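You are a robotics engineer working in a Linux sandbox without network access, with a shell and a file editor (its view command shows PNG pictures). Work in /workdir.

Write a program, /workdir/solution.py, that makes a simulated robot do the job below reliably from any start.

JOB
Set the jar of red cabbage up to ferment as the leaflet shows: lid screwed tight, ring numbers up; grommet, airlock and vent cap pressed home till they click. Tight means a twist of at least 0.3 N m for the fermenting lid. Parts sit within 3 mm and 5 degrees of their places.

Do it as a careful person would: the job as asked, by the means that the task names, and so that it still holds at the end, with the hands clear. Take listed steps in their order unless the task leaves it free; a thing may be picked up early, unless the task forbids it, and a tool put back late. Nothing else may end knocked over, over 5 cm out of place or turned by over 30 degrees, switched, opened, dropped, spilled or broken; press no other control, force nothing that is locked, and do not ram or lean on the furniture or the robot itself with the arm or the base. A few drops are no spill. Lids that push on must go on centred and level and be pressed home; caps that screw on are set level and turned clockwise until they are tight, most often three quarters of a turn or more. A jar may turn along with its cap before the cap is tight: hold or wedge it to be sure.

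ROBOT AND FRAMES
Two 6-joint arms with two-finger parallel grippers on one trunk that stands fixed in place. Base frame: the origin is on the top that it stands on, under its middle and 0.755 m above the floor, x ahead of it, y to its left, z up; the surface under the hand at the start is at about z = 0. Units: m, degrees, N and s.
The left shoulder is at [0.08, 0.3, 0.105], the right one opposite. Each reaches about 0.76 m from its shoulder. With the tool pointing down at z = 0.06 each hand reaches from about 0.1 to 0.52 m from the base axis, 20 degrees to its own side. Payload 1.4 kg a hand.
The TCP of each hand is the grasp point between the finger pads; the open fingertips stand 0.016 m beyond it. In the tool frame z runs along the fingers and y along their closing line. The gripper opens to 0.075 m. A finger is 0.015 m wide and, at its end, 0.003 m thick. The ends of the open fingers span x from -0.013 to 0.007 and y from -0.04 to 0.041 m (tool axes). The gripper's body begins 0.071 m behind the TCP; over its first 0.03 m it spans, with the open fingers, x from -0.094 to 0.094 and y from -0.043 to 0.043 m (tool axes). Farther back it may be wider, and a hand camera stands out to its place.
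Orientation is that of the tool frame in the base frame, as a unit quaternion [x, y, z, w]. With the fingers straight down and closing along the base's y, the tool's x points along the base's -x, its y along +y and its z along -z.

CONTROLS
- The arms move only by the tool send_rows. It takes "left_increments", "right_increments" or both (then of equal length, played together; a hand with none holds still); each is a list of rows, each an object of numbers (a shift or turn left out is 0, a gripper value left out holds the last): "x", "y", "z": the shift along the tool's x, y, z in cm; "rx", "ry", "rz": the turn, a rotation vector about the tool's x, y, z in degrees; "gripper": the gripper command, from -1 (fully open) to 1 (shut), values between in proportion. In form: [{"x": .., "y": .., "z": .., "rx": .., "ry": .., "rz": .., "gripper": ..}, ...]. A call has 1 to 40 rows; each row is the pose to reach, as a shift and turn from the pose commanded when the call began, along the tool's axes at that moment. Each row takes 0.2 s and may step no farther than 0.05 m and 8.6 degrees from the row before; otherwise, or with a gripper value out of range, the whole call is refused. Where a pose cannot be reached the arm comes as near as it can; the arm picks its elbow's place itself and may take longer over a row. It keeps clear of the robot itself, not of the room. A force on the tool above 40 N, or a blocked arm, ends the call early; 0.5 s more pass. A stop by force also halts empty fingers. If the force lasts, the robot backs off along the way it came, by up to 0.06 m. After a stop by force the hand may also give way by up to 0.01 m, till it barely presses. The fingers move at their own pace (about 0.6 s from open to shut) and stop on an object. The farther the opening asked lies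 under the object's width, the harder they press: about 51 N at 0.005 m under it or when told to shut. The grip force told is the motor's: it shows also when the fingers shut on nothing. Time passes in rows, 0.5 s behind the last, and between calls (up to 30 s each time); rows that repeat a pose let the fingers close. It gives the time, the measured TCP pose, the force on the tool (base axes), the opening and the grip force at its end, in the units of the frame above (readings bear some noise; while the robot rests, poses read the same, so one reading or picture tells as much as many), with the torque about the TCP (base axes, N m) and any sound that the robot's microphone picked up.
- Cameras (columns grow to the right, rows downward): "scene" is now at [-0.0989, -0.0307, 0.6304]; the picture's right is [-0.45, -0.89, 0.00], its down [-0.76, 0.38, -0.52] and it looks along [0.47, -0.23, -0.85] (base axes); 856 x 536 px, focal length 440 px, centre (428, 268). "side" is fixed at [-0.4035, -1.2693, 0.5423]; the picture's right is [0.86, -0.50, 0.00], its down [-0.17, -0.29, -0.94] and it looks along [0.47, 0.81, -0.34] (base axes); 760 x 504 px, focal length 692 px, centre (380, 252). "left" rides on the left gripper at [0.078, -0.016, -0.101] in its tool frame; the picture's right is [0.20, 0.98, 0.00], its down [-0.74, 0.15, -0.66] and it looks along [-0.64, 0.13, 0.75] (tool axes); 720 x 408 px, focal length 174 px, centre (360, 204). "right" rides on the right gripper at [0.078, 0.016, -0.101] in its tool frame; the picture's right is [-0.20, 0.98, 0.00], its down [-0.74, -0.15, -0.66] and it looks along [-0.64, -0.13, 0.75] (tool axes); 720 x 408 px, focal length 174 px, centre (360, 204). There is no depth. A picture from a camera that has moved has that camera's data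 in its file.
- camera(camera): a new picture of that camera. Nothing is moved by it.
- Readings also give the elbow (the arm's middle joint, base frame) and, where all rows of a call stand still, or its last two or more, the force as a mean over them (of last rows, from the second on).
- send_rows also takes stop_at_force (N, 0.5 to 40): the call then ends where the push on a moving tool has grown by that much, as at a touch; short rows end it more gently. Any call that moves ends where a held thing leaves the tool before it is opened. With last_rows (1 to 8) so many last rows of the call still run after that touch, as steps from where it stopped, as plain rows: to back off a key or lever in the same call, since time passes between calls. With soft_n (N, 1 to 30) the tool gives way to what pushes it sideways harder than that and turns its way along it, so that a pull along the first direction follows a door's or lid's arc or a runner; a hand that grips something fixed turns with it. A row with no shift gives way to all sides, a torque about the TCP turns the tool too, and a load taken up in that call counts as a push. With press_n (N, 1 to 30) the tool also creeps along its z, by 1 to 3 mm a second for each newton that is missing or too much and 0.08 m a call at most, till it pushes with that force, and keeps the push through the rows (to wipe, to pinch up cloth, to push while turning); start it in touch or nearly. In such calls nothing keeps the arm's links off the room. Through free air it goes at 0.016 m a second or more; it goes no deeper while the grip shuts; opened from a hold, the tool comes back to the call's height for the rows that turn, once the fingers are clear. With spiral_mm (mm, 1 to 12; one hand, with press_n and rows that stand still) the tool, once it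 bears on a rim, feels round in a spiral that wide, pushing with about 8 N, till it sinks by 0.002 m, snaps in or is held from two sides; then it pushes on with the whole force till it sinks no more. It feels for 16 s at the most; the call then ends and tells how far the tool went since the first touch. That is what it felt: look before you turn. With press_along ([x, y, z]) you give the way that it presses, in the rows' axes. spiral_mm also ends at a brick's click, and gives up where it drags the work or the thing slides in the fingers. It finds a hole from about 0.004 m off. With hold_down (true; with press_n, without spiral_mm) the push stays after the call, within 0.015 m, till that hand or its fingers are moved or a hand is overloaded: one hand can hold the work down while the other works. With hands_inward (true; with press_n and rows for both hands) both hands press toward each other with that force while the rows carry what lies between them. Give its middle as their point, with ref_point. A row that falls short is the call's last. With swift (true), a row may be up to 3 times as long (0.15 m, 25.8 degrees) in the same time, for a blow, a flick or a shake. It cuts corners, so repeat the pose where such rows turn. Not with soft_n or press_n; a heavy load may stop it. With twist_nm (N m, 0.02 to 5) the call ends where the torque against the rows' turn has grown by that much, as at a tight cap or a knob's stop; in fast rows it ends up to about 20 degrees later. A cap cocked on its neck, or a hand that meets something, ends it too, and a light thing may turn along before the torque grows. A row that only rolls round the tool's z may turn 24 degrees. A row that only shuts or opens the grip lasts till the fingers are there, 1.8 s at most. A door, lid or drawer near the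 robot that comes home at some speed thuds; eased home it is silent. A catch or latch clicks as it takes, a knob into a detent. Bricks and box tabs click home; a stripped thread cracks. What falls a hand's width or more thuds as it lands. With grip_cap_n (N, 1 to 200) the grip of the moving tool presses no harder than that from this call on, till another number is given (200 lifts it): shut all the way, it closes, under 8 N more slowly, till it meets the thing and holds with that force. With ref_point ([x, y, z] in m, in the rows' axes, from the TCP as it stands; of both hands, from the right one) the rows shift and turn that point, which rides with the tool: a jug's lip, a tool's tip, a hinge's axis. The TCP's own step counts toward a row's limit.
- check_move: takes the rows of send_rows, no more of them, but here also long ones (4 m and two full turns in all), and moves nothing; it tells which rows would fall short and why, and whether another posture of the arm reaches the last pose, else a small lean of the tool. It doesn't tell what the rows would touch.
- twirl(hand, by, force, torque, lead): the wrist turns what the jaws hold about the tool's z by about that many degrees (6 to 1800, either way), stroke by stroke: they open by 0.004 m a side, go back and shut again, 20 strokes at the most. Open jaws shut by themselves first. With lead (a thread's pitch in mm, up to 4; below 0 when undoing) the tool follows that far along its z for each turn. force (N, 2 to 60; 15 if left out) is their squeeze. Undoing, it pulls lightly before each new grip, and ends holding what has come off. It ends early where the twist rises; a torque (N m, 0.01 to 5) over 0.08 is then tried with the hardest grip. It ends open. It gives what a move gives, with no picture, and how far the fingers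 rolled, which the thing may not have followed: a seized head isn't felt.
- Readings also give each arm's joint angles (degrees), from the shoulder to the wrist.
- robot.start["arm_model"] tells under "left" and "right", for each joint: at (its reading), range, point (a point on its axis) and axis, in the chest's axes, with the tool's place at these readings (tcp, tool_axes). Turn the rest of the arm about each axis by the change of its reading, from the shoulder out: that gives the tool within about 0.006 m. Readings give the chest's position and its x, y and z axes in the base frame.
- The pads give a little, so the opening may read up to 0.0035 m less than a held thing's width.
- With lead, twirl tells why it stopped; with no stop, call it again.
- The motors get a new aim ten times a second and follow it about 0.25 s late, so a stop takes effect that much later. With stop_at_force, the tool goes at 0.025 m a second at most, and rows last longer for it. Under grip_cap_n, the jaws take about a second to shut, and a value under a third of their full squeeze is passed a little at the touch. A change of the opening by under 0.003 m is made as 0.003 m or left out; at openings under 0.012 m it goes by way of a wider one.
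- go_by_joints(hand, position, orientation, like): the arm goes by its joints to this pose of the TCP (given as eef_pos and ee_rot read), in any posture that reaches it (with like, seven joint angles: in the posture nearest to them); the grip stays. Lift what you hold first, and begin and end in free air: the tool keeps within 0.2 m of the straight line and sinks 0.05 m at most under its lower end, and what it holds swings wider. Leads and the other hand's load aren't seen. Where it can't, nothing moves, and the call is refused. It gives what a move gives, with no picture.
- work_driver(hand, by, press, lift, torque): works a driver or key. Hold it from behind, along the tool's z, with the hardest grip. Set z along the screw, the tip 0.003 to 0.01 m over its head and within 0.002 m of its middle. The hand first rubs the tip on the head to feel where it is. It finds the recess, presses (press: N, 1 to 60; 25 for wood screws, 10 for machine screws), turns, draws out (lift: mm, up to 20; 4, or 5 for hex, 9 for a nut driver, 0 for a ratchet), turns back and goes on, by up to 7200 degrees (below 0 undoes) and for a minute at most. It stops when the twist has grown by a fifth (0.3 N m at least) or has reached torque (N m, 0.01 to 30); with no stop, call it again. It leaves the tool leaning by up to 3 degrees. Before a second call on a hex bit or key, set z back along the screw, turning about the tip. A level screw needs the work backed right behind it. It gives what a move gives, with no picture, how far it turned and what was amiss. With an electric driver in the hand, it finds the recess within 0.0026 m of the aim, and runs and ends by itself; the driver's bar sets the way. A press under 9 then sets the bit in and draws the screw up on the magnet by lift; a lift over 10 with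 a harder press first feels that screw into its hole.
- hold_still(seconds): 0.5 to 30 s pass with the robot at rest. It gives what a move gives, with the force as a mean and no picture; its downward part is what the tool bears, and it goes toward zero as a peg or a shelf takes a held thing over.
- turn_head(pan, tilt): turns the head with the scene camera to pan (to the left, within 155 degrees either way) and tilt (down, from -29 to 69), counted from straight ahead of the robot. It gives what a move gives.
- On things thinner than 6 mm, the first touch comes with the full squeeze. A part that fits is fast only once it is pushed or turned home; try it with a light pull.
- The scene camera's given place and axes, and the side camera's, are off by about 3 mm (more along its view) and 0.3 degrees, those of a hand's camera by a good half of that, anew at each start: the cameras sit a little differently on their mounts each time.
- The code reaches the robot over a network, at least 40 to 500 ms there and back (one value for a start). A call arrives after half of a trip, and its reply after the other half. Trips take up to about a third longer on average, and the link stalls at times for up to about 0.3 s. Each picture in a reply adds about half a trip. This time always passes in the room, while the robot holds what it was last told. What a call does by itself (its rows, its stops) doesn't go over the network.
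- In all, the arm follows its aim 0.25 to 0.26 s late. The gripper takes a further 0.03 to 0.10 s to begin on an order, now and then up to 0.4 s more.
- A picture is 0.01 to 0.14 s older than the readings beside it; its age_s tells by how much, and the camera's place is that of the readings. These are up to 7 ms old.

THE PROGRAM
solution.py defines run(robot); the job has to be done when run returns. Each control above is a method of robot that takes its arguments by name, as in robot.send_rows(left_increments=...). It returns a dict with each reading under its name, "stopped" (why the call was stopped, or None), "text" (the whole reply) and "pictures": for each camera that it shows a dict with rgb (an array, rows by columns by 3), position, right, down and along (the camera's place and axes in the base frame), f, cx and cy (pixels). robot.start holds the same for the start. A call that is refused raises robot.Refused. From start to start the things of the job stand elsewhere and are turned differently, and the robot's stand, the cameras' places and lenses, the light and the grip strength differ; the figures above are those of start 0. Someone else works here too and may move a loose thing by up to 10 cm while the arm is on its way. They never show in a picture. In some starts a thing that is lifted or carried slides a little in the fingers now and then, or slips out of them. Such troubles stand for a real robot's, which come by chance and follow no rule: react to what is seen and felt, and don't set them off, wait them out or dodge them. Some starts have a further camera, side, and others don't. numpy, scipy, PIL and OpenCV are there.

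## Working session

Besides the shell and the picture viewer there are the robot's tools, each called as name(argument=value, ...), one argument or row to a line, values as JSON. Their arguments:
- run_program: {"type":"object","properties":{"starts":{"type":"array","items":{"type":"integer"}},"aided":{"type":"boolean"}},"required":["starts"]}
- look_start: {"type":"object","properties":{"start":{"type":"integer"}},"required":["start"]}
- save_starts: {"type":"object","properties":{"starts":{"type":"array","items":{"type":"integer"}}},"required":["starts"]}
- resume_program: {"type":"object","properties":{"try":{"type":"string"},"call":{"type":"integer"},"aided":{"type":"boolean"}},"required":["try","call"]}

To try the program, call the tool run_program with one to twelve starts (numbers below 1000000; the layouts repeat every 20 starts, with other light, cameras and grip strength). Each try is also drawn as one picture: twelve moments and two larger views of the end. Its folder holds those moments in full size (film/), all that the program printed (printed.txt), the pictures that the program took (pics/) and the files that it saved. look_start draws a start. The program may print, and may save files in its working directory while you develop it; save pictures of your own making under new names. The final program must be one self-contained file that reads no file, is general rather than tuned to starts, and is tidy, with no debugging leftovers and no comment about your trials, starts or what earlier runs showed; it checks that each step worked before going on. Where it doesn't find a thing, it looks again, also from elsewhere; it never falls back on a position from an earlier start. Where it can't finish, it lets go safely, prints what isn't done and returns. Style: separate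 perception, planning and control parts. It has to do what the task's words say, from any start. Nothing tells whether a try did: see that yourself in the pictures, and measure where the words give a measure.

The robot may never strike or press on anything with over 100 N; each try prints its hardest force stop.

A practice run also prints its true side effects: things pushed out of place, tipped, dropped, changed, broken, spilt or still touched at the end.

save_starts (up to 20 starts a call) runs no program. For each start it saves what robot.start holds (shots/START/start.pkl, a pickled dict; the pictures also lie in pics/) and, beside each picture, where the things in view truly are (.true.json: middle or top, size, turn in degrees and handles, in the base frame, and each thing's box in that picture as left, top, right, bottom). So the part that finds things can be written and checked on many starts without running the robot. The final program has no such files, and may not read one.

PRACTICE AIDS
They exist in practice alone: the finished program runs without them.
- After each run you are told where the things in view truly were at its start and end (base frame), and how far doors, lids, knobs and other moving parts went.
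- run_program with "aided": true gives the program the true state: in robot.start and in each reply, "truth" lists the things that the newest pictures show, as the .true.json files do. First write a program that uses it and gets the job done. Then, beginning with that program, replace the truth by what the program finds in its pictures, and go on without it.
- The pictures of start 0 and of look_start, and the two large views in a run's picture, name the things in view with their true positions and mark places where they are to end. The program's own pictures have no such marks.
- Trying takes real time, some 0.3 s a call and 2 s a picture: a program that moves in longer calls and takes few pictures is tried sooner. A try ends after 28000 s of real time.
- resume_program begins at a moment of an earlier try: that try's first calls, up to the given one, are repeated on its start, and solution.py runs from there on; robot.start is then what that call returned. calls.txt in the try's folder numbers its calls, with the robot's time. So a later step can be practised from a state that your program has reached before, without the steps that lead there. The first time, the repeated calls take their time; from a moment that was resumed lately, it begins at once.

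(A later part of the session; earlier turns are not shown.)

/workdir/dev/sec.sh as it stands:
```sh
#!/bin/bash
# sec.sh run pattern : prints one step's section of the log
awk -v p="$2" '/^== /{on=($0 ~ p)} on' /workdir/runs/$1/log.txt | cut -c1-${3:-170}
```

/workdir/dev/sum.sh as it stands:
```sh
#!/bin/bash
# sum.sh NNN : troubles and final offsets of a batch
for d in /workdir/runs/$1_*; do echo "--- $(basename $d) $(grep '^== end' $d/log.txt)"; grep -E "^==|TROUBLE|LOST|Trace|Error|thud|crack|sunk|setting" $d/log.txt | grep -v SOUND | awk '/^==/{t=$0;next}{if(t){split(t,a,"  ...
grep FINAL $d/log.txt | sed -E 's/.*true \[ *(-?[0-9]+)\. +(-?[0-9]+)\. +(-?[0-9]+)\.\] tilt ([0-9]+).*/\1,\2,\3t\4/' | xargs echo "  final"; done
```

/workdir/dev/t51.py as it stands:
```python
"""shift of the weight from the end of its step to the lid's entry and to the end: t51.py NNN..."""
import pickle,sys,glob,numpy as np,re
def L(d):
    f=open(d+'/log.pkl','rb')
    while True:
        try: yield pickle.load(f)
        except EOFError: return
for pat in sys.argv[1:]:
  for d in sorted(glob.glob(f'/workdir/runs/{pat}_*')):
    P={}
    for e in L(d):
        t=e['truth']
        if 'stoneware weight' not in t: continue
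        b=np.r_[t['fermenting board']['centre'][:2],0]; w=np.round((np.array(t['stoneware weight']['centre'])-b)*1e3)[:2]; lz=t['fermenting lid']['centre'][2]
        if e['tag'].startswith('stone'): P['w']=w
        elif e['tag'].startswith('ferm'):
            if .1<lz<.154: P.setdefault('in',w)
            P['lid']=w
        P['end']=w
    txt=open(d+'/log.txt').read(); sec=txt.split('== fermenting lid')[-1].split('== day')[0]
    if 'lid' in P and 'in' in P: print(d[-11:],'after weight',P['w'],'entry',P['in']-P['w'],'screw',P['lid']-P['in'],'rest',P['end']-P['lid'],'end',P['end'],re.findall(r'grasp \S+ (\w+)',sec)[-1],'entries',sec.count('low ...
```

View /workdir/start0/pics/000_scene.png

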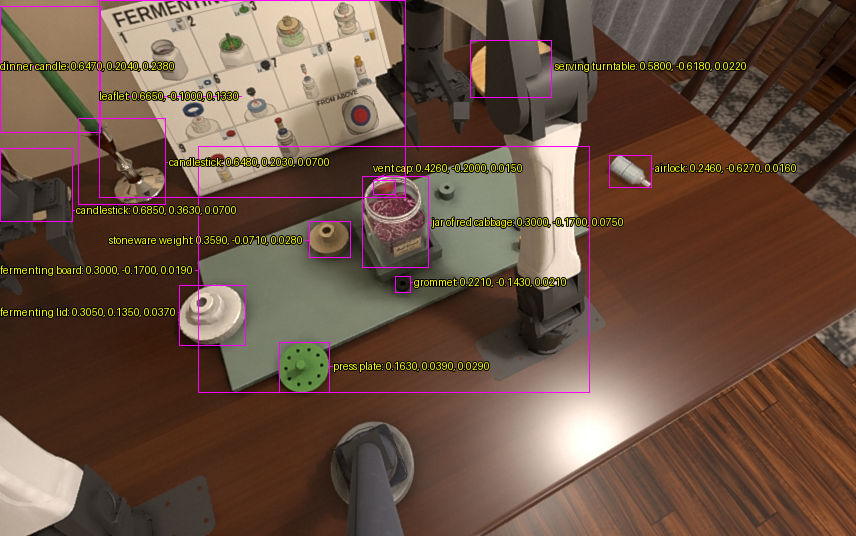

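```bash
cd /workdir; cut -c1-190 runs/028_start92/log.txt | grep -v "^       " | head -150
```

```text
resumed 225.0_0.2982_0.1966 /workdir/runs/027_start92/state_225.0_0.2982_0.1966.pkl
== fermenting lid t=225 resume at 0 cpu 1
grasp direct left lean 15 width 45 cost 3.4
   W 111 try_move>travel>follow>send w [0, -1] p [0, 0] jar [0, 0, 75] 0 lid [-47, 206, 37] 0
   W 112 approach>spread>grip>send w [0, -1] p [0, 0] jar [0, 0, 75] 0 lid [-47, 206, 37] 0
   W 113 try_move>travel>follow>send w [0, -1] p [0, 0] jar [0, 0, 75] 0 lid [-47, 206, 37] 0
  look c114 pics [0] lid q0.86 (m0.86 s0.85 sh1.0) at [-46.1 206.3  36.3] tilt 0.8 | true [-47. 206.  37.] tilt 0
   W 115 approach>glide>follow>send w [0, -1] p [0, 0] jar [0, 0, 75] 0 lid [-47, 206, 37] 0
  look c116 pics [1, 0] lid q0.85 (m0.86 s0.84 sh2.0) at [-46.  206.5  36.1] tilt 0.8 | true [-47. 206.  37.] tilt 0
   W 117 approach>glide>follow>send w [0, -1] p [0, 0] jar [0, 0, 75] 0 lid [-47, 206, 37] 0
  at grasp [ 0.15  0.04 -0.89  0.14  0.05 -0.13]
  look c118 pics [2, 0, 1] lid q0.78 (m0.83 s0.75 sh2.9) at [-46.  206.8  36.3] tilt 0.7 | true [-47. 206.  37.] tilt 0
  at grasp [-0.22  0.14  0.17 -0.03 -0.28 -0.04]
   W 119 run>take>grip>send w [0, -1] p [0, 0] jar [0, 0, 75] 0 lid [-47, 206, 37] 0
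  closed 45.5 force 53.7
   W 120 run>glide>follow>send w [0, -1] p [0, 0] jar [0, 0, 75] 0 lid [-46, 207, 92] 0
   W 121 try_move>travel>follow>send w [0, -1] p [0, 0] jar [0, 0, 75] 0 lid [2, 1, 183] 0
   W 122 try_move>travel>follow>send w [0, -1] p [0, 0] jar [0, 0, 75] 0 lid [2, 0, 183] 0
  watcher right
    merits [1.46 1.31 1.31]
  measure c124 pics [3, 4] lid q0.67 (m0.57 s0.73 sh1.4) at [  1.3   1.  181.7] tilt 1.0 | true [  2.   0. 183.] tilt 1 moved [ 0.63  0.95 -0.43  0.33  0.97]
  offset [ 0.87  0.84 22.34] entry 2.2 tilt 1.0
   W 125 try_slanted>glide>follow>send w [0, -1] p [0, 0] jar [0, 0, 75] 0 lid [-3, 1, 168] 0
    merits [1.55 1.55 1.55]
  measure c127 pics [5, 6] lid q0.67 (m0.55 s0.76 sh1.4) at [ -3.8   1.3 166.4] tilt 3.4 | true [ -3.   1. 168.] tilt 3 moved [-0.82 -0.01 -0.38  0.21 -0.04]
  offset [-3.23 -0.05  7.08] entry 2.2 tilt 3.4
   W 128 settle>shift>follow>send w [0, -1] p [0, 0] jar [0, 0, 75] 0 lid [-1, 4, 168] 0
   W 129 settle>shift>follow>send w [0, -1] p [0, 0] jar [0, 0, 75] 0 lid [-1, 5, 168] 0
  poised [ 0.08 -0.27 -0.08 -0.24  0.17]
   W 130 try_slanted>stroke>follow>send w [1, -2] p [0, -1] jar [0, 0, 75] 0 lid [1, -1, 152] 0
  lowered [-0.42  0.91 -0.  ] [-1.02 -1.74 -8.77] [-3.7, 2.6, -5.1]
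    merits [0.75 0.75 0.57]
  measure c132 pics [7, 8] lid q0.76 (m0.66 s0.83 sh1.6) at [  0.6  -1.9 151.1] tilt 0.7 | true [  1.  -1. 152.] tilt 0 moved [ 0.82  0.79  0.43  0.34 -0.85]
  offset [ 0.55 -1.56 -8.3 ] entry 2.2 tilt 0.7
   W 133 seat>glide>follow>send w [0, -1] p [-1, 0] jar [0, 0, 75] 1 lid [-1, 1, 152] 0
   W 134 push>press>follow>send w [0, -1] p [0, -1] jar [0, 0, 75] 0 lid [0, 0, 152] 0
  pushed 3 [ 0.93  0.32 -8.61] [-3.7, 1.7, -1.4] open 45.5 true [  0.   0. 152.] tilt 0
   W 135 push>press>follow>send w [0, -1] p [0, -1] jar [0, 0, 75] 0 lid [0, 0, 152] 0
  pushed 5 [ 0.36 -0.19 -9.02] [1.3, -1.7, 8.3] open 45.5 true [  0.   0. 152.] tilt 0
    merits [0.74 0.73 0.55]
  measure c137 pics [9, 10] lid q0.74 (m0.65 s0.80 sh1.6) at [ -0.2  -0.8 150.7] tilt 0.3 | true [  0.   0. 152.] tilt 0 moved [-0.52  0.1   0.4   0.47 -0.12]
  offset [-0.08 -0.67 -8.72] entry 2.2 tilt 0.3
   W 138 try_move>travel>follow>send w [0, -1] p [0, -1] jar [0, 0, 75] 0 lid [0, 0, 152] 0
   W 139 screw>strokes>follow>send w [0, -1] p [0, -1] jar [0, 0, 75] 0 lid [0, 0, 152] 0
  turned 20 lag 0.2 twist 0.12 net -0.01 [-0.04 -0.56 -8.65] [1.2, -4.4, 7.0]
   W 140 screw>strokes>follow>send w [0, -1] p [0, -1] jar [0, 0, 75] 0 lid [0, 0, 151] 0
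  turned 39 lag 0.7 twist 0.16 net 0.02 [ 0.14 -0.68 -8.86] [2.3, -2.2, 5.2]
   W 141 screw>strokes>follow>send w [0, -1] p [0, -1] jar [0, 0, 75] 0 lid [0, 0, 151] 0
  turned 58 lag 0.5 twist 0.12 net -0.00 [ 0.63 -0.6  -9.16] [-2.1, -1.2, 2.7]
   W 142 screw>strokes>follow>send w [0, -1] p [0, -1] jar [0, 0, 75] 0 lid [0, 0, 151] 0
  turned 78 lag 0.4 twist 0.14 net 0.01 [ 0.77 -0.76 -9.44] [-2.3, 0.4, 1.4]
   W 143 screw>strokes>follow>send w [0, -1] p [0, -1] jar [0, 0, 75] 0 lid [0, 0, 151] 0
  turned 97 lag 0.4 twist 0.13 net 0.00 [ 1.11 -1.15 -9.72] [-3.8, 0.9, -0.3]
   W 144 screw>strokes>follow>send w [0, -1] p [0, -1] jar [0, 0, 75] 0 lid [0, 0, 150] 0
  turned 117 lag -0.0 twist 0.12 net -0.00 [ 0.94 -1.04 -9.88] [-4.5, 0.9, 0.1]
   W 145 screw>strokes>follow>send w [0, -1] p [0, -1] jar [0, 0, 75] 0 lid [0, 0, 150] 0
  turned 135 lag 0.4 twist 0.10 net -0.02 [  0.42  -1.53 -10.05] [-2.9, 0.9, 1.9]
   W 146 strokes>release>ease>send w [0, -1] p [0, -1] jar [0, 0, 75] 0 lid [0, 0, 150] 0
   W 147 strokes>release>grip>send w [0, -1] p [0, -1] jar [0, 0, 75] 0 lid [0, 0, 150] 0
   W 148 screw>strokes>follow>send w [0, -1] p [0, -1] jar [0, 0, 75] 0 lid [0, 0, 150] 0
   W 149 strokes>take>grip>send w [0, -1] p [0, 0] jar [0, 0, 75] 0 lid [0, 0, 150] 0
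  closed 44.7 force 53.8
    merits [0.72 0.75 0.72]
  measure c151 pics [11, 12] lid q0.75 (m0.77 s0.73 sh1.4) at [ -1.7  -0.6 151.6] tilt 0.2 | true [  0.   0. 150.] tilt 0 moved [-0.47  0.38  1.21  0.54 -0.26]
  offset [-1.58 -0.62 -7.83] entry 2.2 tilt 0.2
   W 152 screw>strokes>follow>send w [0, -1] p [0, 0] jar [0, 0, 75] 0 lid [0, 0, 150] 0
  turned 20 lag 0.9 twist 0.14 net 0.02 [-1.67  0.02 -8.45] [1.8, -2.4, 5.5]
   W 153 screw>strokes>follow>send w [0, -1] p [0, 0] jar [0, 0, 75] 0 lid [0, 0, 150] 0
  turned 39 lag 0.6 twist 0.11 net -0.01 [-1.45  0.82 -8.57] [0.3, -2.4, 4.6]
   W 154 screw>strokes>follow>send w [0, -1] p [0, 0] jar [0, 0, 75] 0 lid [0, 0, 150] 0
  turned 58 lag 0.7 twist 0.10 net -0.02 [-1.62  0.64 -8.59] [1.0, -1.2, 5.2]
   W 155 screw>strokes>follow>send w [0, -1] p [0, 0] jar [0, 0, 75] 0 lid [0, 0, 149] 0
  turned 78 lag 0.8 twist 0.12 net 0.00 [-1.48  0.62 -9.01] [-2.2, 0.3, 0.8]
   W 156 screw>strokes>follow>send w [0, -1] p [0, 0] jar [0, 0, 75] 0 lid [0, 0, 149] 0
  turned 97 lag 0.5 twist 0.11 net -0.01 [-1.59  0.36 -9.22] [-2.9, 2.9, -0.5]
   W 157 screw>strokes>follow>send w [0, -1] p [0, 0] jar [0, 0, 75] 0 lid [0, 0, 149] 0
  turned 117 lag 0.4 twist 0.13 net 0.01 [-0.91  0.43 -9.4 ] [-2.7, 1.6, 1.8]
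   W 158 screw>strokes>follow>send w [0, -1] p [0, 0] jar [0, 0, 75] 0 lid [0, 0, 149] 0
  turned 136 lag 0.5 twist 0.09 net -0.03 [-0.35  0.56 -9.67] [-2.5, 2.9, 0.1]
   W 159 screw>strokes>follow>send w [0, -1] p [0, 0] jar [0, 0, 75] 0 lid [0, 0, 149] 0
  turned 156 lag 0.7 twist 0.09 net -0.03 [ -0.04   0.31 -10.04] [-3.5, 3.8, -0.4]
   W 160 screw>strokes>follow>send w [0, -1] p [0, 0] jar [0, 0, 75] 0 lid [0, 0, 148] 0
  turned 165 lag 0.4 twist 0.14 net 0.03 [ -0.08   0.3  -10.03] [-0.6, 0.8, 2.8]
   W 161 strokes>release>ease>send w [0, -1] p [0, 0] jar [0, 0, 75] 0 lid [0, 0, 148] 0
   W 162 strokes>release>grip>send w [0, -1] p [0, 0] jar [0, 0, 75] 0 lid [0, 0, 148] 0
   W 163 screw>strokes>follow>send w [0, -1] p [0, 0] jar [0, 0, 75] 0 lid [0, 0, 148] 0
   W 164 strokes>take>grip>send w [0, -1] p [0, 0] jar [0, 0, 75] 0 lid [0, 0, 148] 0
  closed 45.8 force 53.9
    merits [0.74 0.72 0.81]
  measure c166 pics [13, 14] lid q0.81 (m0.81 s0.82 sh1.4) at [ -0.5   0.3 148.4] tilt 0.3 | true [  0.   0. 148.] tilt 0 moved [-0.57  0.78 -1.64  0.05  0.09]
  offset [ -0.4    0.17 -10.98] entry 2.2 tilt 0.3
   W 167 screw>strokes>follow>send w [0, -1] p [0, 0] jar [0, 0, 75] 0 lid [0, 0, 148] 0
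  turned 20 lag 0.9 twist 0.16 net 0.04 [ -0.72   0.17 -11.51] [1.9, -0.5, 3.6]
   W 168 screw>strokes>follow>send w [1, -1] p [0, 0] jar [1, 0, 75] 0 lid [1, 0, 148] 0
  turned 39 lag 0.7 twist 0.16 net 0.04 [ -0.44   0.17 -11.73] [-1.3, 0.4, 0.9]
   W 169 screw>strokes>follow>send w [0, -1] p [0, 0] jar [1, 0, 75] 0 lid [1, 0, 148] 0
  turned 58 lag 0.8 twist 0.16 net 0.04 [ -0.28   0.24 -11.97] [1.7, 0.3, 3.8]
   W 170 screw>strokes>follow>send w [0, -1] p [0, 0] jar [1, 0, 75] 0 lid [1, 0, 148] 0
  turned 78 lag 0.8 twist 0.11 net -0.00 [ -0.17  -0.09 -12.09] [2.5, 0.1, 5.1]
   W 171 screw>strokes>follow>send w [0, -1] p [0, 0] jar [0, 0, 75] 0 lid [0, 0, 147] 0
  turned 97 lag 0.6 twist 0.11 net -0.00 [  0.06   0.1  -12.39] [-0.4, 0.5, 2.2]
   W 172 screw>strokes>follow>send w [0, -1] p [0, 0] jar [0, 0, 75] 0 lid [0, 0, 147] 0
  turned 117 lag 0.9 twist 0.13 net 0.01 [  0.     0.14 -12.58] [-3.0, 2.9, 0.3]
   W 173 screw>strokes>follow>send w [0, -1] p [0, 0] jar [0, 0, 75] 0 lid [0, 0, 147] 0
  turned 136 lag 0.8 twist 0.11 net -0.00 [  0.13   0.25 -12.86] [-2.2, 1.4, 2.1]
   W 174 screw>strokes>follow>send w [0, -1] p [0, 0] jar [0, 0, 75] 0 lid [0, 0, 147] 0
  turned 156 lag 0.7 twist 0.10 net -0.01 [  0.55   0.35 -13.11] [-1.6, 0.7, 1.1]
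   W 175 screw>strokes>follow>send w [0, -1] p [0, 0] jar [0, 0, 75] 0 lid [0, 0, 147] 0
  turned 165 lag 0.6 twist 0.11 net 0.00 [  0.15  -0.34 -13.41] [-4.2, 1.9, 0.3]
   W 176 strokes>release>ease>send w [0, -1] p [0, 0] jar [0, 0, 75] 0 lid [0, 0, 147] 0
   W 177 strokes>release>grip>send w [0, -1] p [0, 0] jar [0, 0, 75] 0 lid [0, 0, 147] 0
   W 178 screw>strokes>follow>send w [0, -1] p [0, 0] jar [0, 0, 75] 0 lid [0, 0, 147] 0
   W 179 strokes>take>grip>send w [0, -1] p [0, 0] jar [0, 0, 75] 0 lid [1, 0, 147] 0
  closed 44.4 force 53.7
    merits [0.79 0.79 0.79]
  measure c181 pics [15, 16] lid q0.79 (m0.80 s0.79 sh1.4) at [ -0.6   0.  147. ] tilt 0.4 | true [  1.   0. 147.] tilt 0 moved [-0.63  0.18  0.35 -0.61  0.29]
  offset [ -0.49  -0.14 -12.36] entry 2.2 tilt 0.4
   W 182 screw>strokes>follow>send w [1, -1] p [0, 0] jar [1, 0, 75] 0 lid [1, 0, 146] 0
  turned 20 lag 0.7 twist 0.13 net 0.02 [ -1.55  -1.53 -12.61] [0.5, -0.7, 4.0]
   W 183 screw>strokes>follow>send w [0, -1] p [0, 0] jar [0, 0, 75] 0 lid [0, 0, 146] 0
  turned 39 lag 0.4 twist 0.14 net 0.03 [ -1.7   -1.33 -12.95] [2.2, -1.6, 4.7]
   W 184 screw>strokes>follow>send w [0, -1] p [0, 0] jar [0, 0, 75] 0 lid [0, 0, 146] 0
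  turned 58 lag 0.9 twist 0.29 net 0.18 [ -1.69  -1.05 -12.88] [3.9, -3.5, 8.5]
   W 185 screw>strokes>follow>send w [0, -1] p [0, 0] jar [0, 0, 75] 0 lid [0, 0, 146] 0
  turned 63 lag 1.5 twist 0.36 net 0.24 [ -2.01  -0.57 -12.88] [3.8, -4.1, 8.0]
   W 186 screw>strokes>follow>send w [0, -1] p [-1, 0] jar [0, 0, 75] 0 lid [0, 0, 146] 0
  turned 66 lag 1.6 twist 0.35 net 0.23 [ -2.07  -1.25 -12.89] [2.7, -2.6, 6.9]
   W 187 screw>strokes>follow>send w [0, -1] p [-1, 0] jar [0, 0, 75] 0 lid [0, 0, 146] 0
  turned 68 lag 2.1 twist 0.40 net 0.28 [ -1.69  -0.79 -12.88] [1.5, -3.0, 4.8]
   W 188 screw>strokes>follow>send w [0, -1] p [-1, 0] jar [0, 0, 75] 0 lid [0, 0, 146] 0
  turned 70 lag 2.3 twist 0.46 net 0.34 [ -1.92  -1.14 -13.  ] [2.0, -2.8, 6.3]
   W 189 screw>strokes>follow>send w [0, -1] p [-1, 0] jar [0, 0, 75] 0 lid [0, 0, 146] 0
  turned 72 lag 2.3 twist 0.50 net 0.38 [ -2.04  -1.32 -13.  ] [2.1, -2.7, 6.9]
   W 190 screw>strokes>follow>send w [0, -1] p [-1, 0] jar [0, 0, 75] 0 lid [0, 0, 146] 0
  turned 74 lag 2.6 twist 0.52 net 0.40 [ -1.74  -0.92 -13.09] [1.2, -1.2, 4.6]
   W 191 screw>strokes>follow>send w [0, -1] p [-1, 0] jar [0, 0, 75] 0 lid [0, 0, 146] 0
  turned 76 lag 3.0 twist 0.54 net 0.42 [ -1.69  -1.04 -13.  ] [2.5, -2.5, 7.0]
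   W 192 screw>strokes>follow>send w [0, -1] p [0, -1] jar [0, 0, 75] 0 lid [0, 0, 146] 0
  turned 78 lag 3.1 twist 0.57 net 0.45 [ -1.7   -1.14 -13.  ] [2.2, -2.9, 7.1]
   W 193 screw>strokes>follow>send w [0, -1] p [0, -1] jar [0, 0, 75] 0 lid [0, 0, 146] 0
  turned 80 lag 3.3 twist 0.62 net 0.50 [ -1.43  -0.92 -13.1 ] [2.3, -3.1, 6.8]
   W 194 screw>strokes>follow>send w [0, -1] p [0, -1] jar [0, 0, 75] 0 lid [0, 0, 146] 0
  turned 82 lag 3.2 twist 0.60 net 0.48 [ -1.39  -0.29 -13.29] [0.4, -3.8, 4.3]
   W 195 screw>strokes>follow>send w [0, -1] p [0, -1] jar [0, 0, 75] 0 lid [0, 0, 146] 0
  turned 84 lag 3.3 twist 0.54 net 0.42 [ -1.47  -0.28 -13.29] [0.5, -2.6, 4.8]
   W 196 screw>strokes>follow>send w [0, -1] p [0, -1] jar [0, 0, 75] 0 lid [0, 0, 146] 0
  turned 86 lag 4.6 twist 0.81 net 0.68 [ -1.29  -0.34 -13.19] [2.0, -3.5, 6.4]
   W 197 run>release>ease>send w [0, -1] p [0, -1] jar [0, 0, 75] 0 lid [0, 0, 146] 0
   W 198 run>release>grip>send w [0, -1] p [0, -1] jar [0, 0, 75] 0 lid [0, 0, 146] 0
   W 199 withdraw>glide>follow>send w [0, -1] p [0, -1] jar [0, 0, 75] 0 lid [0, 0, 146] 0
```

```bash
cd /workdir; export OMP_NUM_THREADS=1; python3 dev/t51.py 025 026 027; dev/sum.sh 027
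```

```text
025_start41 after weight [0. 0.] entry [ 2. -1.] screw [-1.  1.] rest [0. 0.] end [1. 0.] 0 entries 1
025_start45 after weight [1. 0.] entry [1. 1.] screw [-1.  0.] rest [-1.  0.] end [0. 1.] 1 entries 1
025_start46 after weight [-1.  1.] entry [0. 0.] screw [1. 0.] rest [0. 0.] end [0. 1.] 0 entries 1
025_start48 after weight [-1. -1.] entry [0. 0.] screw [0. 0.] rest [0. 1.] end [-1.  0.] 0 entries 1
025_start51 after weight [0. 0.] entry [1. 0.] screw [-1.  0.] rest [ 1. -1.] end [ 1. -1.] 2 entries 1
025_start52 after weight [ 0. -1.] entry [0. 0.] screw [0. 1.] rest [0. 0.] end [0. 0.] left entries 1
026_start60 after weight [ 0. -1.] entry [2. 0.] screw [-1.  0.] rest [0. 0.] end [ 1. -1.] 0 entries 1
026_start62 after weight [0. 0.] entry [0. 0.] screw [0. 1.] rest [0. 0.] end [0. 1.] 0 entries 1
026_start63 after weight [0. 1.] entry [0. 0.] screw [0. 0.] rest [0. 0.] end [0. 1.] 0 entries 1
026_start64 after weight [1. 0.] entry [ 0. -1.] screw [0. 1.] rest [0. 0.] end [1. 0.] left entries 1
026_start67 after weight [0. 0.] entry [2. 2.] screw [-1. -1.] rest [1. 0.] end [2. 1.] right entries 1
026_start69 after weight [0. 0.] entry [ 0. -1.] screw [1. 0.] rest [ 1. -1.] end [ 2. -2.] 0 entries 1
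026_start70 after weight [ 0. -1.] entry [1. 0.] screw [-1.  0.] rest [1. 0.] end [ 1. -1.] 0 entries 1
026_start73 after weight [0. 0.] entry [0. 0.] screw [0. 0.] rest [0. 0.] end [0. 0.] 0 entries 1
026_start74 after weight [1. 0.] entry [ 0. -1.] screw [1. 1.] rest [0. 0.] end [2. 0.] 0 entries 1
026_start75 after weight [1. 0.] entry [-1.  0.] screw [0. 1.] rest [0. 0.] end [0. 1.] left entries 1
026_start76 after weight [0. 1.] entry [ 0. -1.] screw [0. 0.] rest [0. 1.] end [0. 1.] 0 entries 1
026_start77 after weight [ 0. -1.] entry [0. 0.] screw [0. 0.] rest [0. 0.] end [ 0. -1.] 0 entries 1
027_start46 after weight [1. 0.] entry [0. 0.] screw [0. 0.] rest [0. 0.] end [1. 0.] 0 entries 1
027_start64 after weight [ 0. -1.] entry [0. 0.] screw [1. 0.] rest [1. 0.] end [ 2. -1.] left entries 1
027_start69 after weight [ 1. -1.] entry [-1.  0.] screw [ 2. -1.] rest [0. 0.] end [ 2. -2.] left entries 1
027_start74 after weight [-1.  0.] entry [ 1. -1.] screw [0. 1.] rest [ 1. -1.] end [ 1. -1.] left entries 1
027_start76 after weight [0. 0.] entry [ 0. -1.] screw [1. 1.] rest [0. 0.] end [1. 0.] 0 entries 1
027_start77 after weight [-1. -1.] entry [0. 0.] screw [ 1. -1.] rest [-1.  0.] end [-1. -2.] left entries 1
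027_start78 after weight [0. 0.] entry [0. 0.] screw [ 0. -1.] rest [0. 0.] end [ 0. -1.] 0 entries 1
027_start79 after weight [-1.  0.] entry [ 0. -1.] screw [0. 0.] rest [0. 0.] end [-1. -1.] 0 entries 1
027_start88 after weight [0. 0.] entry [0. 0.] screw [0. 1.] rest [-1. -1.] end [-1.  0.] 0 entries 1
027_start90 after weight [0. 0.] entry [0. 1.] screw [ 0. -1.] rest [0. 0.] end [0. 0.] left entries 1
027_start92 after weight [ 0. -1.] entry [ 1. -3.] screw [0. 1.] rest [0. 0.] end [ 1. -3.] 0 entries 1
027_start95 after weight [0. 0.] entry [0. 0.] screw [0. 0.] rest [0. 0.] end [0. 0.] left entries 1
--- 027_start46 == end t=756 cpu 99 calls 430
 [== day counter ring t=315 resume at 189 cpu 47]
  setting down at [-60. 140.  17.] [0. 0. 1.] cost 6.9346906868014395
 [== airlock float t=598 resume at 340 cpu 80]
    sunk float 0.085 [ 0.4  -0.8   0.75]
  final 1,1,113t0 1,0,111t0 0,0,146t0 1,0,165t0 0,0,171t0 0,0,203t0 1,0,212t0 0,0,239t0
--- 027_start64 == end t=1037 cpu 145 calls 465
 [== airlock t=638 resume at 296 cpu 80]
  setting down at [ -70. -130.   27.] [-0.87  0.5   0.  ] cost 5.301974681301533
 [== airlock float t=838 resume at 366 cpu 127]
    sunk float 0.054 [ 0.4 -0.   0. ]
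  final 2,-1,113t0 2,-1,111t0 0,0,146t0 0,0,164t0 0,0,171t0 0,0,203t0 0,1,212t0 0,0,239t0
--- 027_start69 == end t=684 cpu 93 calls 406
 [== airlock float t=520 resume at 318 cpu 69]
    sunk float 0.099 [-0.   0.8  0. ]
  final 1,-2,113t0 2,-2,111t0 0,0,146t0 0,0,164t0 0,0,171t0 0,0,203t0 0,1,212t0 0,0,240t0
--- 027_start74 == end t=856 cpu 108 calls 493
 [== stoneware weight t=104 resume at 54 cpu 27]
TROUBLE the stoneware weight is not in its place true [  2.   0. 111.] tilt 0 
 [== day counter ring t=387 resume at 235 cpu 54]
  setting down at [ -70. -130.   17.] [0. 0. 1.] cost 6.424862406596633
 [== airlock float t=681 resume at 392 cpu 89]
    sunk float 0.080 [ 0.8  -0.4   0.75]
  final 1,-1,113t0 1,-1,111t0 0,0,146t0 0,0,164t0 0,0,171t0 0,0,203t0 1,-1,212t0 0,0,239t0
--- 027_start76 == end t=947 cpu 113 calls 477
 [== airlock float t=612 resume at 329 cpu 71]
TROUBLE the fingers do not get round the airlock float true [-139. -248.   10.] tilt 90 
  setting down at [ 40.  200.   21.8] [1. 0. 0.] cost 5.582793271058684
    sunk float 0.086 [-0.  -2.4  0. ]
  final 0,0,113t0 1,0,111t0 0,0,146t0 0,0,164t0 0,0,171t0 0,0,203t0 1,-1,212t0 0,0,239t0
--- 027_start77 == end t=782 cpu 114 calls 488
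 [== stoneware weight t=114 resume at 61 cpu 37]
TROUBLE the stoneware weight is not in its place true [  3.   0. 111.] tilt 0 
 [== airlock t=496 resume at 318 cpu 78]
TROUBLE stopped in row 5 (right hand): the arm was blocked true [ -1.  -1. 208.] tilt 1 
 [== airlock float t=606 resume at 381 cpu 92]
    sunk float 0.067 [0.4 0.8 0. ]
 [== vent cap t=657 resume at 418 cpu 100]
TROUBLE the fingers do not get round the vent cap true [-119. -117.   18.] tilt 0 
  final 0,-1,113t0 -1,-2,111t0 0,0,146t0 1,0,164t0 0,0,171t0 0,0,203t0 1,1,212t0 0,0,239t0
--- 027_start78 == end t=761 cpu 108 calls 476
 [== stoneware weight t=106 resume at 57 cpu 33]
TROUBLE the stoneware weight is not in its place true [  2.   0. 111.] tilt 0 
 [== airlock float t=618 resume at 387 cpu 89]
    sunk float 0.052 [ 0.4 -0.   0. ]
  final 1,-1,113t0 0,-1,111t0 0,0,146t0 -1,0,164t0 0,0,171t0 0,0,203t0 0,0,212t0 0,0,239t0
--- 027_start79 == end t=819 cpu 113 calls 461
 [== grommet t=405 resume at 251 cpu 56]
  setting down at [ 60.  140.   20.5] [-0. -0.  1.] cost 4.652148366669876
 [== airlock float t=655 resume at 368 cpu 94]
    sunk float 0.064 [0.4 1.6 0. ]
  final 0,0,113t0 -1,-1,111t0 0,0,146t0 0,0,164t0 0,0,171t0 0,0,203t0 1,2,212t0 0,0,239t0
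--- 027_start88 == end t=899 cpu 120 calls 438
 [== airlock float t=700 resume at 344 cpu 96]
    sunk float 0.080 [-0.    0.4   0.75]
  final -1,0,113t0 -1,0,111t0 0,0,146t0 0,0,164t0 0,0,171t0 0,0,203t0 1,0,212t0 0,0,239t0
--- 027_start90 == end t=770 cpu 117 calls 440
 [== airlock t=469 resume at 285 cpu 62]
  setting down at [-60. 140.  27.] [0.87 0.5  0.  ] cost 3.4472296593700182
 [== airlock float t=620 resume at 352 cpu 98]
    sunk float 0.057 [ 0.8 -0.   0. ]
  final 1,0,113t0 0,0,111t0 0,0,146t0 1,0,164t0 0,0,171t0 0,0,203t0 2,0,212t0 0,0,239t0
--- 027_start92 == end t=916 cpu 119 calls 431
 [== airlock float t=675 resume at 333 cpu 92]
TROUBLE the airlock float is not seen in the hand true [  1.   0. 238.] tilt 2 
TROUBLE the airlock float is nowhere to be seen true [  1.   0. 212.] tilt 0 
  final 1,-2,113t0 1,-3,111t0 0,0,146t0 0,1,165t0 0,0,171t0 0,0,203t0 1,0,212t0 70,-302,18t0
--- 027_start95 == end t=689 cpu 96 calls 429
 [== airlock float t=528 resume at 326 cpu 77]
    sunk float 0.084 [-0.4  1.6  0. ]
  final 0,0,113t0 0,0,111t0 0,0,146t0 0,0,165t0 0,0,171t0 0,0,203t0 -1,2,212t0 0,0,239t0
```

```bash
cd /workdir; grep -h "STOPPED" runs/02[4-7]*/log.txt | cut -c1-140 | sed -E 's/row [0-9]+/row N/' | sort | uniq -c; grep -l -E "thud|LOST" runs/*/log.txt; grep -h "sunk float" runs/02[5-7]*/log.txt | awk '{print $3}' | sort -n | xargs; for r in 025_start51 024_start51; do echo $r; dev/sec.sh $r stoneware 150 | grep -v "^       \|merits" | head -24; done; grep -h "  key" runs/027*/log.txt | cut -c1-60 | sort | uniq -c | sort -rn | head
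```

```text
      1 STOPPED stopped in row N (left hand): the held thing left the tool; the commanded pose is now the measured one
      1 STOPPED stopped in row N (right hand): the arm was blocked; the commanded pose is now the measured one
      1 STOPPED stopped in row N (right hand): the held thing left the tool; the commanded pose is now the measured one
runs/025_start46/log.txt
runs/025_start51/log.txt
0.052 0.054 0.057 0.062 0.064 0.067 0.073 0.080 0.080 0.080 0.084 0.085 0.086 0.086 0.091 0.094 0.098 0.099 0.100
025_start51
== stoneware weight t=105 resume at 68 cpu 12
grasp plan_transfer left lean 22 cost 2.8
  look c74 pics [31, 11, 1] weight q0.67 (m0.66 s0.68 sh3.0) at [135.4 137.7  22.7] tilt 15.4 | true [135. 137.  24.] tilt 16
  look c76 pics [32, 31] weight q0.88 (m0.77 s0.96 sh2.0) at [135.6 137.   23. ] tilt 15.2 | true [135. 137.  24.] tilt 16
  at grasp [ 0.14 -1.51 -2.23  0.08 -0.08  0.34]
  look c78 pics [33, 31, 32] weight q0.86 (m0.69 s0.97 sh2.9) at [135.7 137.   23. ] tilt 15.0 | true [135. 137.  24.] tilt 16
  at grasp [ 0.3  -0.58 -0.68 -1.49 -0.03  0.39]
  closed 24.1 force 54.3
STOPPED stopped in row 10 (left hand): the held thing left the tool; the commanded pose is now the measured one
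  key heard thud
  key stopped in row 10 (left hand) the held thing left the tool; the commanded pose is now the measured one
  SOUND ['heard: thud']
TROUBLE stopped in row 10 (left hand): the held thing left the tool; the commanded pose is now the measured one true [135. 102.  24.] tilt 16
  LOST stoneware weight
spot stoneware weight weight q0.87 (m0.74 s0.96 sh4.0) at [135.9 101.4  23. ] tilt 14.5 | true [135. 102.  24.] tilt 16
grasp plan_transfer right lean 30 cost 3.6
  look c108 pics [43, 42, 40] weight q0.87 (m0.76 s0.94 sh3.0) at [135.6 102.8  22.7] tilt 14.7 | true [135. 102.  24.] tilt 16
  look c110 pics [44, 43] weight q0.84 (m0.71 s0.92 sh2.0) at [135.2 103.5  22.3] tilt 15.1 | true [135. 102.  24.] tilt 16
  at grasp [ 1.53  0.9   0.68 -0.31  0.64 -0.17]
  look c112 pics [45, 43, 44] weight q0.78 (m0.62 s0.89 sh2.9) at [135.5 103.7  21.9] tilt 15.6 | true [135. 102.  24.] tilt 16
  at grasp [ 0.91  0.29  0.3  -0.29 -0.13 -0.14]
  closed 24.5 force 53.9
  watcher left
  measure c120 pics [46, 47] weight q0.71 (m0.57 s0.80 sh1.7) at [ -0.4  -2.3 177.6] tilt 2.2 | true [ -1.  -2. 177.] tilt 2 moved [-1.99 -1.78  1.06 
024_start51
     99   key stops so far 1
     35   key heard snap
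      1   key stopped in row 5 (right hand) the arm was blocked; the
```

```bash
cd /workdir; cat dev/mock.py; cat dev/t46.py; cat dev/dropped1.txt | head -40
```

```text
"""dry run of the job's logic: python3 dev/mock.py layout fault_rate seed [v]"""
import sys,glob,pickle,json,time
exec(''.join(open(f).read() for f in sorted(glob.glob('/workdir/src/p*.py'))))
np.set_printoptions(linewidth=200,precision=1,suppress=True)
L,RATE,SEED=int(sys.argv[1]),float(sys.argv[2]),int(sys.argv[3]); V=len(sys.argv)>4; rng=np.random.default_rng(SEED)
def say(*a):
    if V or str(a[0]).startswith(('TROUBLE','FAULT','==','  setting','  LOST')): print(*a,flush=True)
note=begin=lambda *a:None
tell=lambda s:np.round(s.place/MM); truly=lambda p:str(np.round(W[p][:3,3]/MM)); in_tool=lambda a,b:''
def mark(step): say('==',step.part.name,'calls',R.n); R.step=step
def finish(): print('END calls',R.n,np.array([norm((W[p]-home(p))[:3,3])/MM for p in STEP_OF]),'turn %.0f'%(R.turn/DEG),'snapped',len(R.snapped),'min gap %.0f'%(R.gap/MM))
st=pickle.load(open(f'/workdir/shots/{L}/start.pkl','rb'))
t={t['name']:t for c in('side','left','right','scene') for f in glob.glob(f'/workdir/shots/{L}/pics/000_{c}.true.json') for t in json.load(open(f))['things']}
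b=np.array(t['fermenting board']['centre'])*(1,1,0)
def true_pose(t):
    c=np.array(t['centre'])-b; tilt=t['tilt']*DEG
    if tilt>1: return along_axis(c,np.r_[-np.sin(tilt)*np.array([np.cos(t['yaw']*DEG),np.sin(t['yaw']*DEG)]),np.cos(tilt)])
    be=np.abs(c[:2])-BOARD_HALF; return along_axis(c,UP*np.cos(tilt)+np.eye(3)[be.argmax()]*np.sign(c)*np.sin(tilt))
W={p:true_pose(t[p.name]) for p in PARTS}
FRICTION=FRICTION*1e-3; _ST=STIFFNESS
def fault(k): return rng.uniform()<RATE*k
def scatter(p):
    for _ in range(99):
        spot=np.r_[rng.uniform(-100,100),rng.uniform(-290,290),0]*MM
        if norm(spot)>.12 and all(norm((W[o][:3,3]-spot)[:2])>.07 for o in W if o is not p): break
    g=ways_to_rest(p,spot); W[p]=g[rng.integers(len(g))][0]
class Robot:
    class Refused(Exception): pass
    def __init__(s):
        s.start=st; s.r={k:v for k,v in st.items() if k!='pictures'}; s.n=0; s.held={}; s.turn=0; s.snapped=set(); s.gap=1; s.step=None
        s.cmd={h:pose(st[h+'_eef_pos'],Rotation.from_quat(st[h+'_ee_rot']).as_matrix()) for h in SIDES}
    def put(s,h,T):
        s.r=dict(s.r,**{h+'_eef_pos':T[:3,3].copy(),h+'_ee_rot':Rotation.from_matrix(T[:3,:3]).as_quat()},stopped=None,heard=None); s.n+=1
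    def camera(s,camera): s.n+=1; return {'pictures':{camera:st['pictures'][camera]}}
    def turn_head(s,**k): return s.r
    def go_by_joints(s,hand,position,orientation):
        s.cmd[hand]=pose(position,Rotation.from_quat(orientation).as_matrix()); s.put(hand,s.cmd[hand]); return s.r
    def send_rows(s,grip_cap_n=None,**k):
        (key,rows),=k.items(); h=key.split('_')[0]; hand=RIG.hands[h]; last=np.eye(4); assert 0<len(rows)<=40
        for r in rows:
            T=pose(np.array([r['x'],r['y'],r['z']])/100,spin(np.array([r['rx'],r['ry'],r['rz']])*DEG)); d=difference(T,last); last=T
            assert np.isfinite(T).all()
            if norm(d[:3])>.05 or norm(d[3:])>8.6*DEG: print('REFUSED',norm(d[:3]),norm(d[3:])/DEG); raise s.Refused('step')
        before=hand.tool; T=s.cmd[h]=s.cmd[h]@last; s.put(h,T); RIG.readings=s.r; g=rows[-1].get('gripper'); p=s.step and s.step.part
        if h in s.held:
            if g is None and fault(.01) and not s.step.engaged(home(s.step.base),W[p]): say('FAULT slide'); s.held[h]=s.held[h]@turn(Y,rng.normal()*10*DEG)@pose((0,0,-2*MM))
            W[p]=hand.tool@s.held[h]; o=s.step.offset(home(s.step.base),W[p])
            if norm(o[:2])<.012:
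                floor=s.step.seat+(np.clip(1-s.turn/(520*DEG),0,1)*6*MM if p is LID else 0) if not fault(.1) or s.step.engaged(home(s.step.base),before@s.held[h]) else s.step.entry
                if o[2]<floor: s.put(h,pose(UP*(floor-o[2]))@T); RIG.readings=s.r; W[p]=hand.tool@s.held[h]
                if p is LID and o[2]<-.004: s.turn-=difference(hand.tool,before)[5]; s.r[h+'_moment']=np.array([0,0,.13+max(0,s.turn-520*DEG)*2.5]); s.r[h+'_wrist_force']=np.zeros(3)
            elif g is None and fault(.03): say('FAULT slip'); del s.held[h]; scatter(p); s.r.update({'stopped':'left the tool',h+'_grip_width':0.0})
        if g is not None:
            w=(1-g)/2*.075
            if g<1 and s.held.pop(h,None) is not None and W[p][2,3]<.06: W[p]=settled(p,W[p])
            if g<1 and p is FLOAT and s.step.engaged(home(AIRLOCK),W[p]): W[p]=home(p)
            if g==1 and h in s.held: w=s.r[h+'_grip_width']
            elif g==1 and p and norm(W[p][:3,3]-hand.tool[:3,3])<.06 and not fault(.05):
                w=round((s.r[h+'_grip_width']-WIDTH[0])*0+WIDTH[0],4); s.held[h]=inverse(hand.tool)@W[p]
            s.r[h+'_grip_width']=w
        elif fault(.003): say('FAULT stop'); s.r['stopped']='force'; s.cmd[h]=hand.arm.forward(hand.q)
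        if hand.load.any() and getattr(s,'force',0)>18 and p not in s.snapped and not fault(.2): s.snapped.add(p); s.r['heard']='snap'
        if ROOM: s.gap=min(s.gap,hand.body.gaps(hand.q,[o for o in ROOM.obstacles(hand,p,s.step and s.step.base) if o is not BOARD and o is not JAR_WALL and o is not CABBAGE])[0,:-1].min())
        return s.r
R=Robot(); ROOM=None; WIDTH=[0]
_take=Room.take
def take(self,hand,part,hold,width): WIDTH[0]=width; return _take(self,hand,part,hold,width)
Room.take=take
_push=Work.push
def push(self,f): R.force=f; _push(self,f); R.force=0
Work.push=push
_follow=Hand.follow
def follow(self,*a,**k):
    global STIFFNESS
    STIFFNESS=_ST*1e6
    try: _follow(self,*a,**k)
    finally: STIFFNESS=_ST
Hand.follow=follow
_press=Hand.press
def press(self,q,point,force): self.follow(q[None],self.model.torques(q,point,force))
Hand.press=press
def anchor(self,picture):
    self.base=pose(-b); self.models={h:ArmModel(self.arms[h],self.base,self.lenses[h].told) for h in SIDES}; self.models['scene']=HeadModel(self.base); return True
Sight.anchor=anchor
_ri=Room.__init__
def ri(self,rig):
    global RIG,ROOM; _ri(self,rig); RIG,ROOM=rig,self
Room.__init__=ri
def view(self,name,picture,joints,openings,things=()):
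    v=View(name,picture); v.T,v.cov=self.models[name].predict(v.told if name=='scene' else joints[name]); v.fit=1; v.n=0; return v
Sight.view=view
def seen(p,q=.8,noise=.4):
    s=Sighting(p,nudged(W[p],rng.normal(size=6)*np.repeat([noise*MM,noise*DEG],3)),LOOSE); s.match=s.sharp=q; s.shown=2; s.ends_told=True; return s
def search(part,views,*a,**k): return None if fault(.2) else seen(part)
def look_over(known,view,earlier,others):
    if fault(.1) and W[known.part][2,3]<.06: say('FAULT moved'); scatter(known.part)
    return seen(known.part) if norm(W[known.part][:3,3]-known.place)<.02 else None
def examine(part,views,spot,others): return seen(part,.8 if norm(W[part][:3,3]-spot)<.02 else .2)
sunk_float=lambda views: W[FLOAT] if norm((W[FLOAT]-home(FLOAT))[:3,3])<.004 else None
def gauge(guess,marks,views,others): return [seen(guess.part,.8 if norm(W[guess.part][:3,3]-guess.place)<.015 and not fault(.03) else .1)]+[seen(PLATE) if m.part is PLATE else m for m in marks]
exec(open('/workdir/dev/mock_more.py').read())
t0=time.time(); run(R); print('%.0f s'%(time.time()-t0))
"""planner stress test: t46.py moved|dropped N [part]"""
import sys; B=sys.argv[1:]+['']; sys.argv=sys.argv[:1]
from t18 import *
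from multiprocessing import Pool
def case(seed):
    rng=np.random.default_rng(seed); s=seed%20; st,base,models,loose=world(s)
    steps=[x for x in LEAFLET if B[2] in x.part.name+'.']; step=steps[(seed//20+seed)%len(steps)]; k=LEAFLET.index(step); p=step.part
    stack={JAR:home(JAR),**{x.part:home(x.part) for x in LEAFLET[:k]}}; loose={x.part:loose[x.part] for x in LEAFLET[k:] if x.part in loose}
    if p not in loose: return None
    T0=loose.pop(p); obs=[BOARD,HOLDER,CABBAGE,JAR_WALL,*SOCKETS,*BACKDROP,HEAD_POST.moved(base)]+[Solid(q.shape,x) for q,x in (*loose.items(),*stack.items()) if q is not JAR]
    for _ in range(200):
        d=Shape.revolve((rng.uniform(.03,.1),0),rng.uniform(0,7))
        if B[0]=='moved': T=settled(p,pose(d)@T0)
        else:
            c=T0[:3,3]*rng.uniform()+d; c[2]=.018; w=ways_to_rest(p,c); tilts=list(p.rests); tilt=tilts[rng.integers(len(tilts))]
            if p in(RING,FLOAT) and rng.uniform()<.3: tilt=np.pi
            T=settled(p,along_axis(c,Shape.revolve((np.sin(tilt),np.cos(tilt)),rng.uniform(0,7))))
        if min(o.distance(apply(T,p.shape.surface)).min() for o in obs[1:])>.004 and min(norm((apply(base,[m.arm.foot])[0]-T[:3,3])[:2]) for m in models.values())>.11: break
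    return s,base,models,step,T,obs,stack,loose
def job(seed):
    c=case(seed)
    if c is None: return
    s,base,models,step,T,obs,stack,loose=c; t0=time.process_time(); line='%4d L%-2d %-8s %s t%.0f:'%(seed,s,step.part.name.split()[-1],np.round(T[:3,3]/MM),angle_between(T[:3,2],UP)/DEG); kind='fail'
    P=Planner(models,step,stack[step.base],obs)
    for n in range(4):
        r=P.plan(T)
        if r is None: line+=' NONE'; break
        line+=' '+show(r[0],step)
        if r[1]: kind='direct' if n==0 else 'shift%d'%n; break
        w=P.setting_down(r[0]); T=w.tool@w.hold; line+=' -> %s t%.0f'%(np.round(T[:2,3]/MM),angle_between(T[:3,2],UP)/DEG)
    return step.part.name,kind,line+' %.0fs'%(time.process_time()-t0)
if __name__=='__main__':
    R=[]
    for r in Pool(2).imap(job,range(int(B[1]))):
        if r:
            R.append(r)
            if r[1]!='direct': print(r[1],r[2],flush=True)
    import collections
    for p in STEP_OF: print(p.name,dict(collections.Counter(r[1] for r in R if r[0]==p.name)))
fail    1 L1  weight   [95. 42. 28.] t180: l 144 c52.8 o9 w66 -> [-60. 140.] t90 l 120 c48.3 o9 w66 -> [ 60. 140.] t90 l 120 c48.3 o9 w66 -> [ 60. 140.] t90 l 120 c48.3 o9 w66 -> [ 60. 140.] t90 182s
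fail    2 L2  lid      [-88. 280.  40.] t134: l-132 c61.2 o18 -> [  0. 250.] t141 l-120 c60.6 o18 -> [ 60. 140.] t141 l-108 c60.5 o18 -> [ 60. 140.] t141 l-108 c60.5 o18 -> [ 60. 140.] t141 252s
fail    3 L3  ring     [ -96. -102.   17.] t180: l-132 c51.0 o18 -> [-40. 200.] t90 r 132 c47.1 o18 -> [ 40. 200.] t90 r 132 c47.0 o18 -> [ 40. 200.] t90 r 132 c47.0 o18 -> [ 40. 200.] t90 102s
shift1    5 L5  airlock  [  84. -143.   50.] t180: r-132 c7.2 o18 w7 -> [  50. -200.] t90 r  75 c2.4 o18 13s
shift1    6 L6  float    [-69. -86.  26.] t180: r-132 c17.8 o18 -> [ 60. 140.] t90 l -75 c6.4 o18 9s
shift2    7 L7  cap      [147. -27.   6.] t180: l-132 c55.3 o9 -> [-40. 200.] t90 r 108 c7.6 o18 -> [-40. 200.] t90 l  44 c5.1 o18 15s
fail    8 L8  plate    [-105.   91.   29.] t124: l 108 c60.4 o18 -> [-70. 200.] t126 l  96 c57.4 o18 -> [-70. 200.] t126 l  96 c57.1 o18 -> [-70. 200.] t126 l  96 c57.1 o18 -> [-70. 200.] t126 32s
fail   10 L10 lid      [-24. 369.  28.] t135: l-108 c60.6 o18 -> [ 60. 140.] t141 l-108 c60.5 o18 -> [ 60. 140.] t141 l-108 c60.5 o18 -> [ 60. 140.] t141 l-108 c60.5 o18 -> [ 60. 140.] t141 233s
shift1   13 L13 airlock  [ 203. -179.   38.] t180: r-132 c6.1 o18 -> [ -70. -130.] t90 r  75 c2.3 o18 7s
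fail   16 L16 plate    [  -6. -125.   30.] t126: r  96 c57.5 o18 -> [ -70. -130.] t126 r  96 c57.2 o18 -> [ -70. -130.] t126 r  96 c57.2 o18 -> [ -70. -130.] t126 r  96 c57.2 o18 -> [ -70. -130.] t126 30s
fail   17 L17 weight   [109. 192.  28.] t180: l-132 c49.4 o9 w66 -> [-40. 200.] t90 l  84 c48.2 o18 -> [-40. 200.] t90 l  84 c48.2 o18 -> [-40. 200.] t90 l  84 c48.2 o18 -> [-40. 200.] t90 169s
fail   18 L18 lid      [-71. 248.  37.] t180: r-132 c61.1 o18 -> [  10. -190.] t141 r-108 c60.5 o18 -> [  10. -190.] t141 r-108 c60.5 o18 -> [  10. -190.] t141 r-108 c60.5 o18 -> [  10. -190.] t141 278s
fail   19 L19 ring     [  81. -154.   17.] t180: r 144 c52.9 o18 -> [-40. 200.] t90 r 120 c46.9 o18 -> [-40. 200.] t90 r 120 c46.9 o18 -> [-40. 200.] t90 r 120 c46.9 o18 -> [-40. 200.] t90 92s
shift1   20 L0  airlock  [ -26. -428.   38.] t180: r-132 c6.8 o18 -> [-40. 200.] t90 l  95 c2.4 o18 8s
shift1   21 L1  float    [-109. -230.   26.] t0: r   0 c5.5 o18 -> [  10. -190.] t0 r  36 c2.5 o18 5s
fail   25 L5  lid      [ -1. 233.  40.] t135: r-180 c60.8 o18 -> [-60. 140.] t141 r 168 c60.6 o18 -> [-60. 140.] t141 r 168 c60.6 o18 -> [-60. 140.] t141 r 168 c60.6 o18 -> [-60. 140.] t141 417s
fail   26 L6  ring     [-146. -159.    5.] t180: l-144 c67.1 o9 -> [ -0. 250.] t90 r -48 c46.9 o18 -> [  0. 250.] t90 r -48 c46.9 o18 -> [  0. 250.] t90 r -48 c46.9 o18 -> [  0. 250.] t90 103s
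shift1   28 L8  airlock  [-95. 145.  50.] t180: r-132 c7.5 o18 w7 -> [  10. -190.] t90 r  85 c2.6 o18 16s
shift1   29 L9  float    [ -67. -149.   26.] t180: r-132 c17.8 o18 -> [ 60. 140.] t90 l -75 c6.5 o18 6s
shift2   30 L10 cap      [-40. -95.  18.] t180: r-132 c51.8 o18 -> [  10. -190.] t90 r  84 c9.4 o18 -> [-60. 140.] t90 l  44 c4.9 o18 10s
shift2   32 L12 weight   [166.  95.  33.] t90: l 132 c48.4 o9 w66 -> [   0. -260.] t90 r  48 c5.4 o18 -> [ -70. -130.] t0 l  15 c2.4 o18 57s
fail   34 L14 ring     [145.  -8.  26.] t90: l  84 c50.2 o18 -> [-40. 200.] t90 l  96 c47.1 o18 -> [  0. 150.] t90 l 108 c46.9 o18 -> [ 60. 140.] t90 l 120 c46.9 o18 -> [ 40. 200.] t90 78s
shift1   35 L15 grommet  [  29. -159.   21.] t180: r-132 c20.4 o18 w12 -> [ 60. 140.] t90 l -55 c7.4 o18 13s
shift1   36 L16 airlock  [  28. -248.   50.] t180: l-132 c7.6 o18 -> [-60. 140.] t90 l  75 c2.2 o18 8s
shift1   37 L17 float    [ -2. -86.  22.] t90: r-180 c10.9 o18 w28 -> [  10. -190.] t90 r  95 c4.3 o18 4s
shift1   38 L18 cap      [ 78. -75.  31.] t90: r  96 c10.8 o18 -> [-60. 140.] t90 l  44 c4.9 o18 4s
shift1   44 L4  float    [150. -62.  14.] t180: r-132 c19.2 o18 -> [ -70. -130.] t90 r  85 c4.4 o18 5s
shift2   45 L5  cap      [  44. -191.   18.] t180: r 144 c51.2 o18 -> [-40. 200.] t90 r 108 c7.6 o18 -> [-40. 200.] t90 l  44 c5.1 o18 10s
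fail   48 L8  lid      [-36. 223.  40.] t135: l 156 c60.7 o18 -> [ 10. 190.] t141 l 156 c60.5 o18 -> [ 10. 190.] t141 l 156 c60.5 o18 -> [ 10. 190.] t141 l 156 c60.5 o18 -> [ 10. 190.] t141 320s
fail   49 L9  ring     [ -51. -111.   38.] t90: r 132 c47.6 o18 -> [-40. 200.] t90 r 120 c46.9 o18 -> [  10. -190.] t90 r 120 c46.9 o18 -> [  10. -190.] t90 r 120 c46.9 o18 -> [  10. -190.] t90 120s
shift1   53 L13 cap      [  23. -134.   31.] t90: r 108 c8.4 o18 -> [-40. 200.] t90 l  44 c5.1 o18 7s
fail   54 L14 plate    [-133.   79.   18.] t126: l-132 c62.2 o18 -> [-10. 150.] t126 l-108 c59.2 o18 -> [ -70. -130.] t126 r 108 c58.8 o18 -> [ -70. -130.] t126 r 108 c58.3 o18 -> [ -70. -130.] t126 75s
fail   55 L15 weight   [106.   8.  28.] t180: l 144 c50.6 o9 w66 -> [-60. 140.] t90 l  96 c48.3 o18 -> [-40. 200.] t90 l  96 c48.0 o18 -> [-40. 200.] t90 l  96 c48.0 o18 -> [-40. 200.] t90 180s
```

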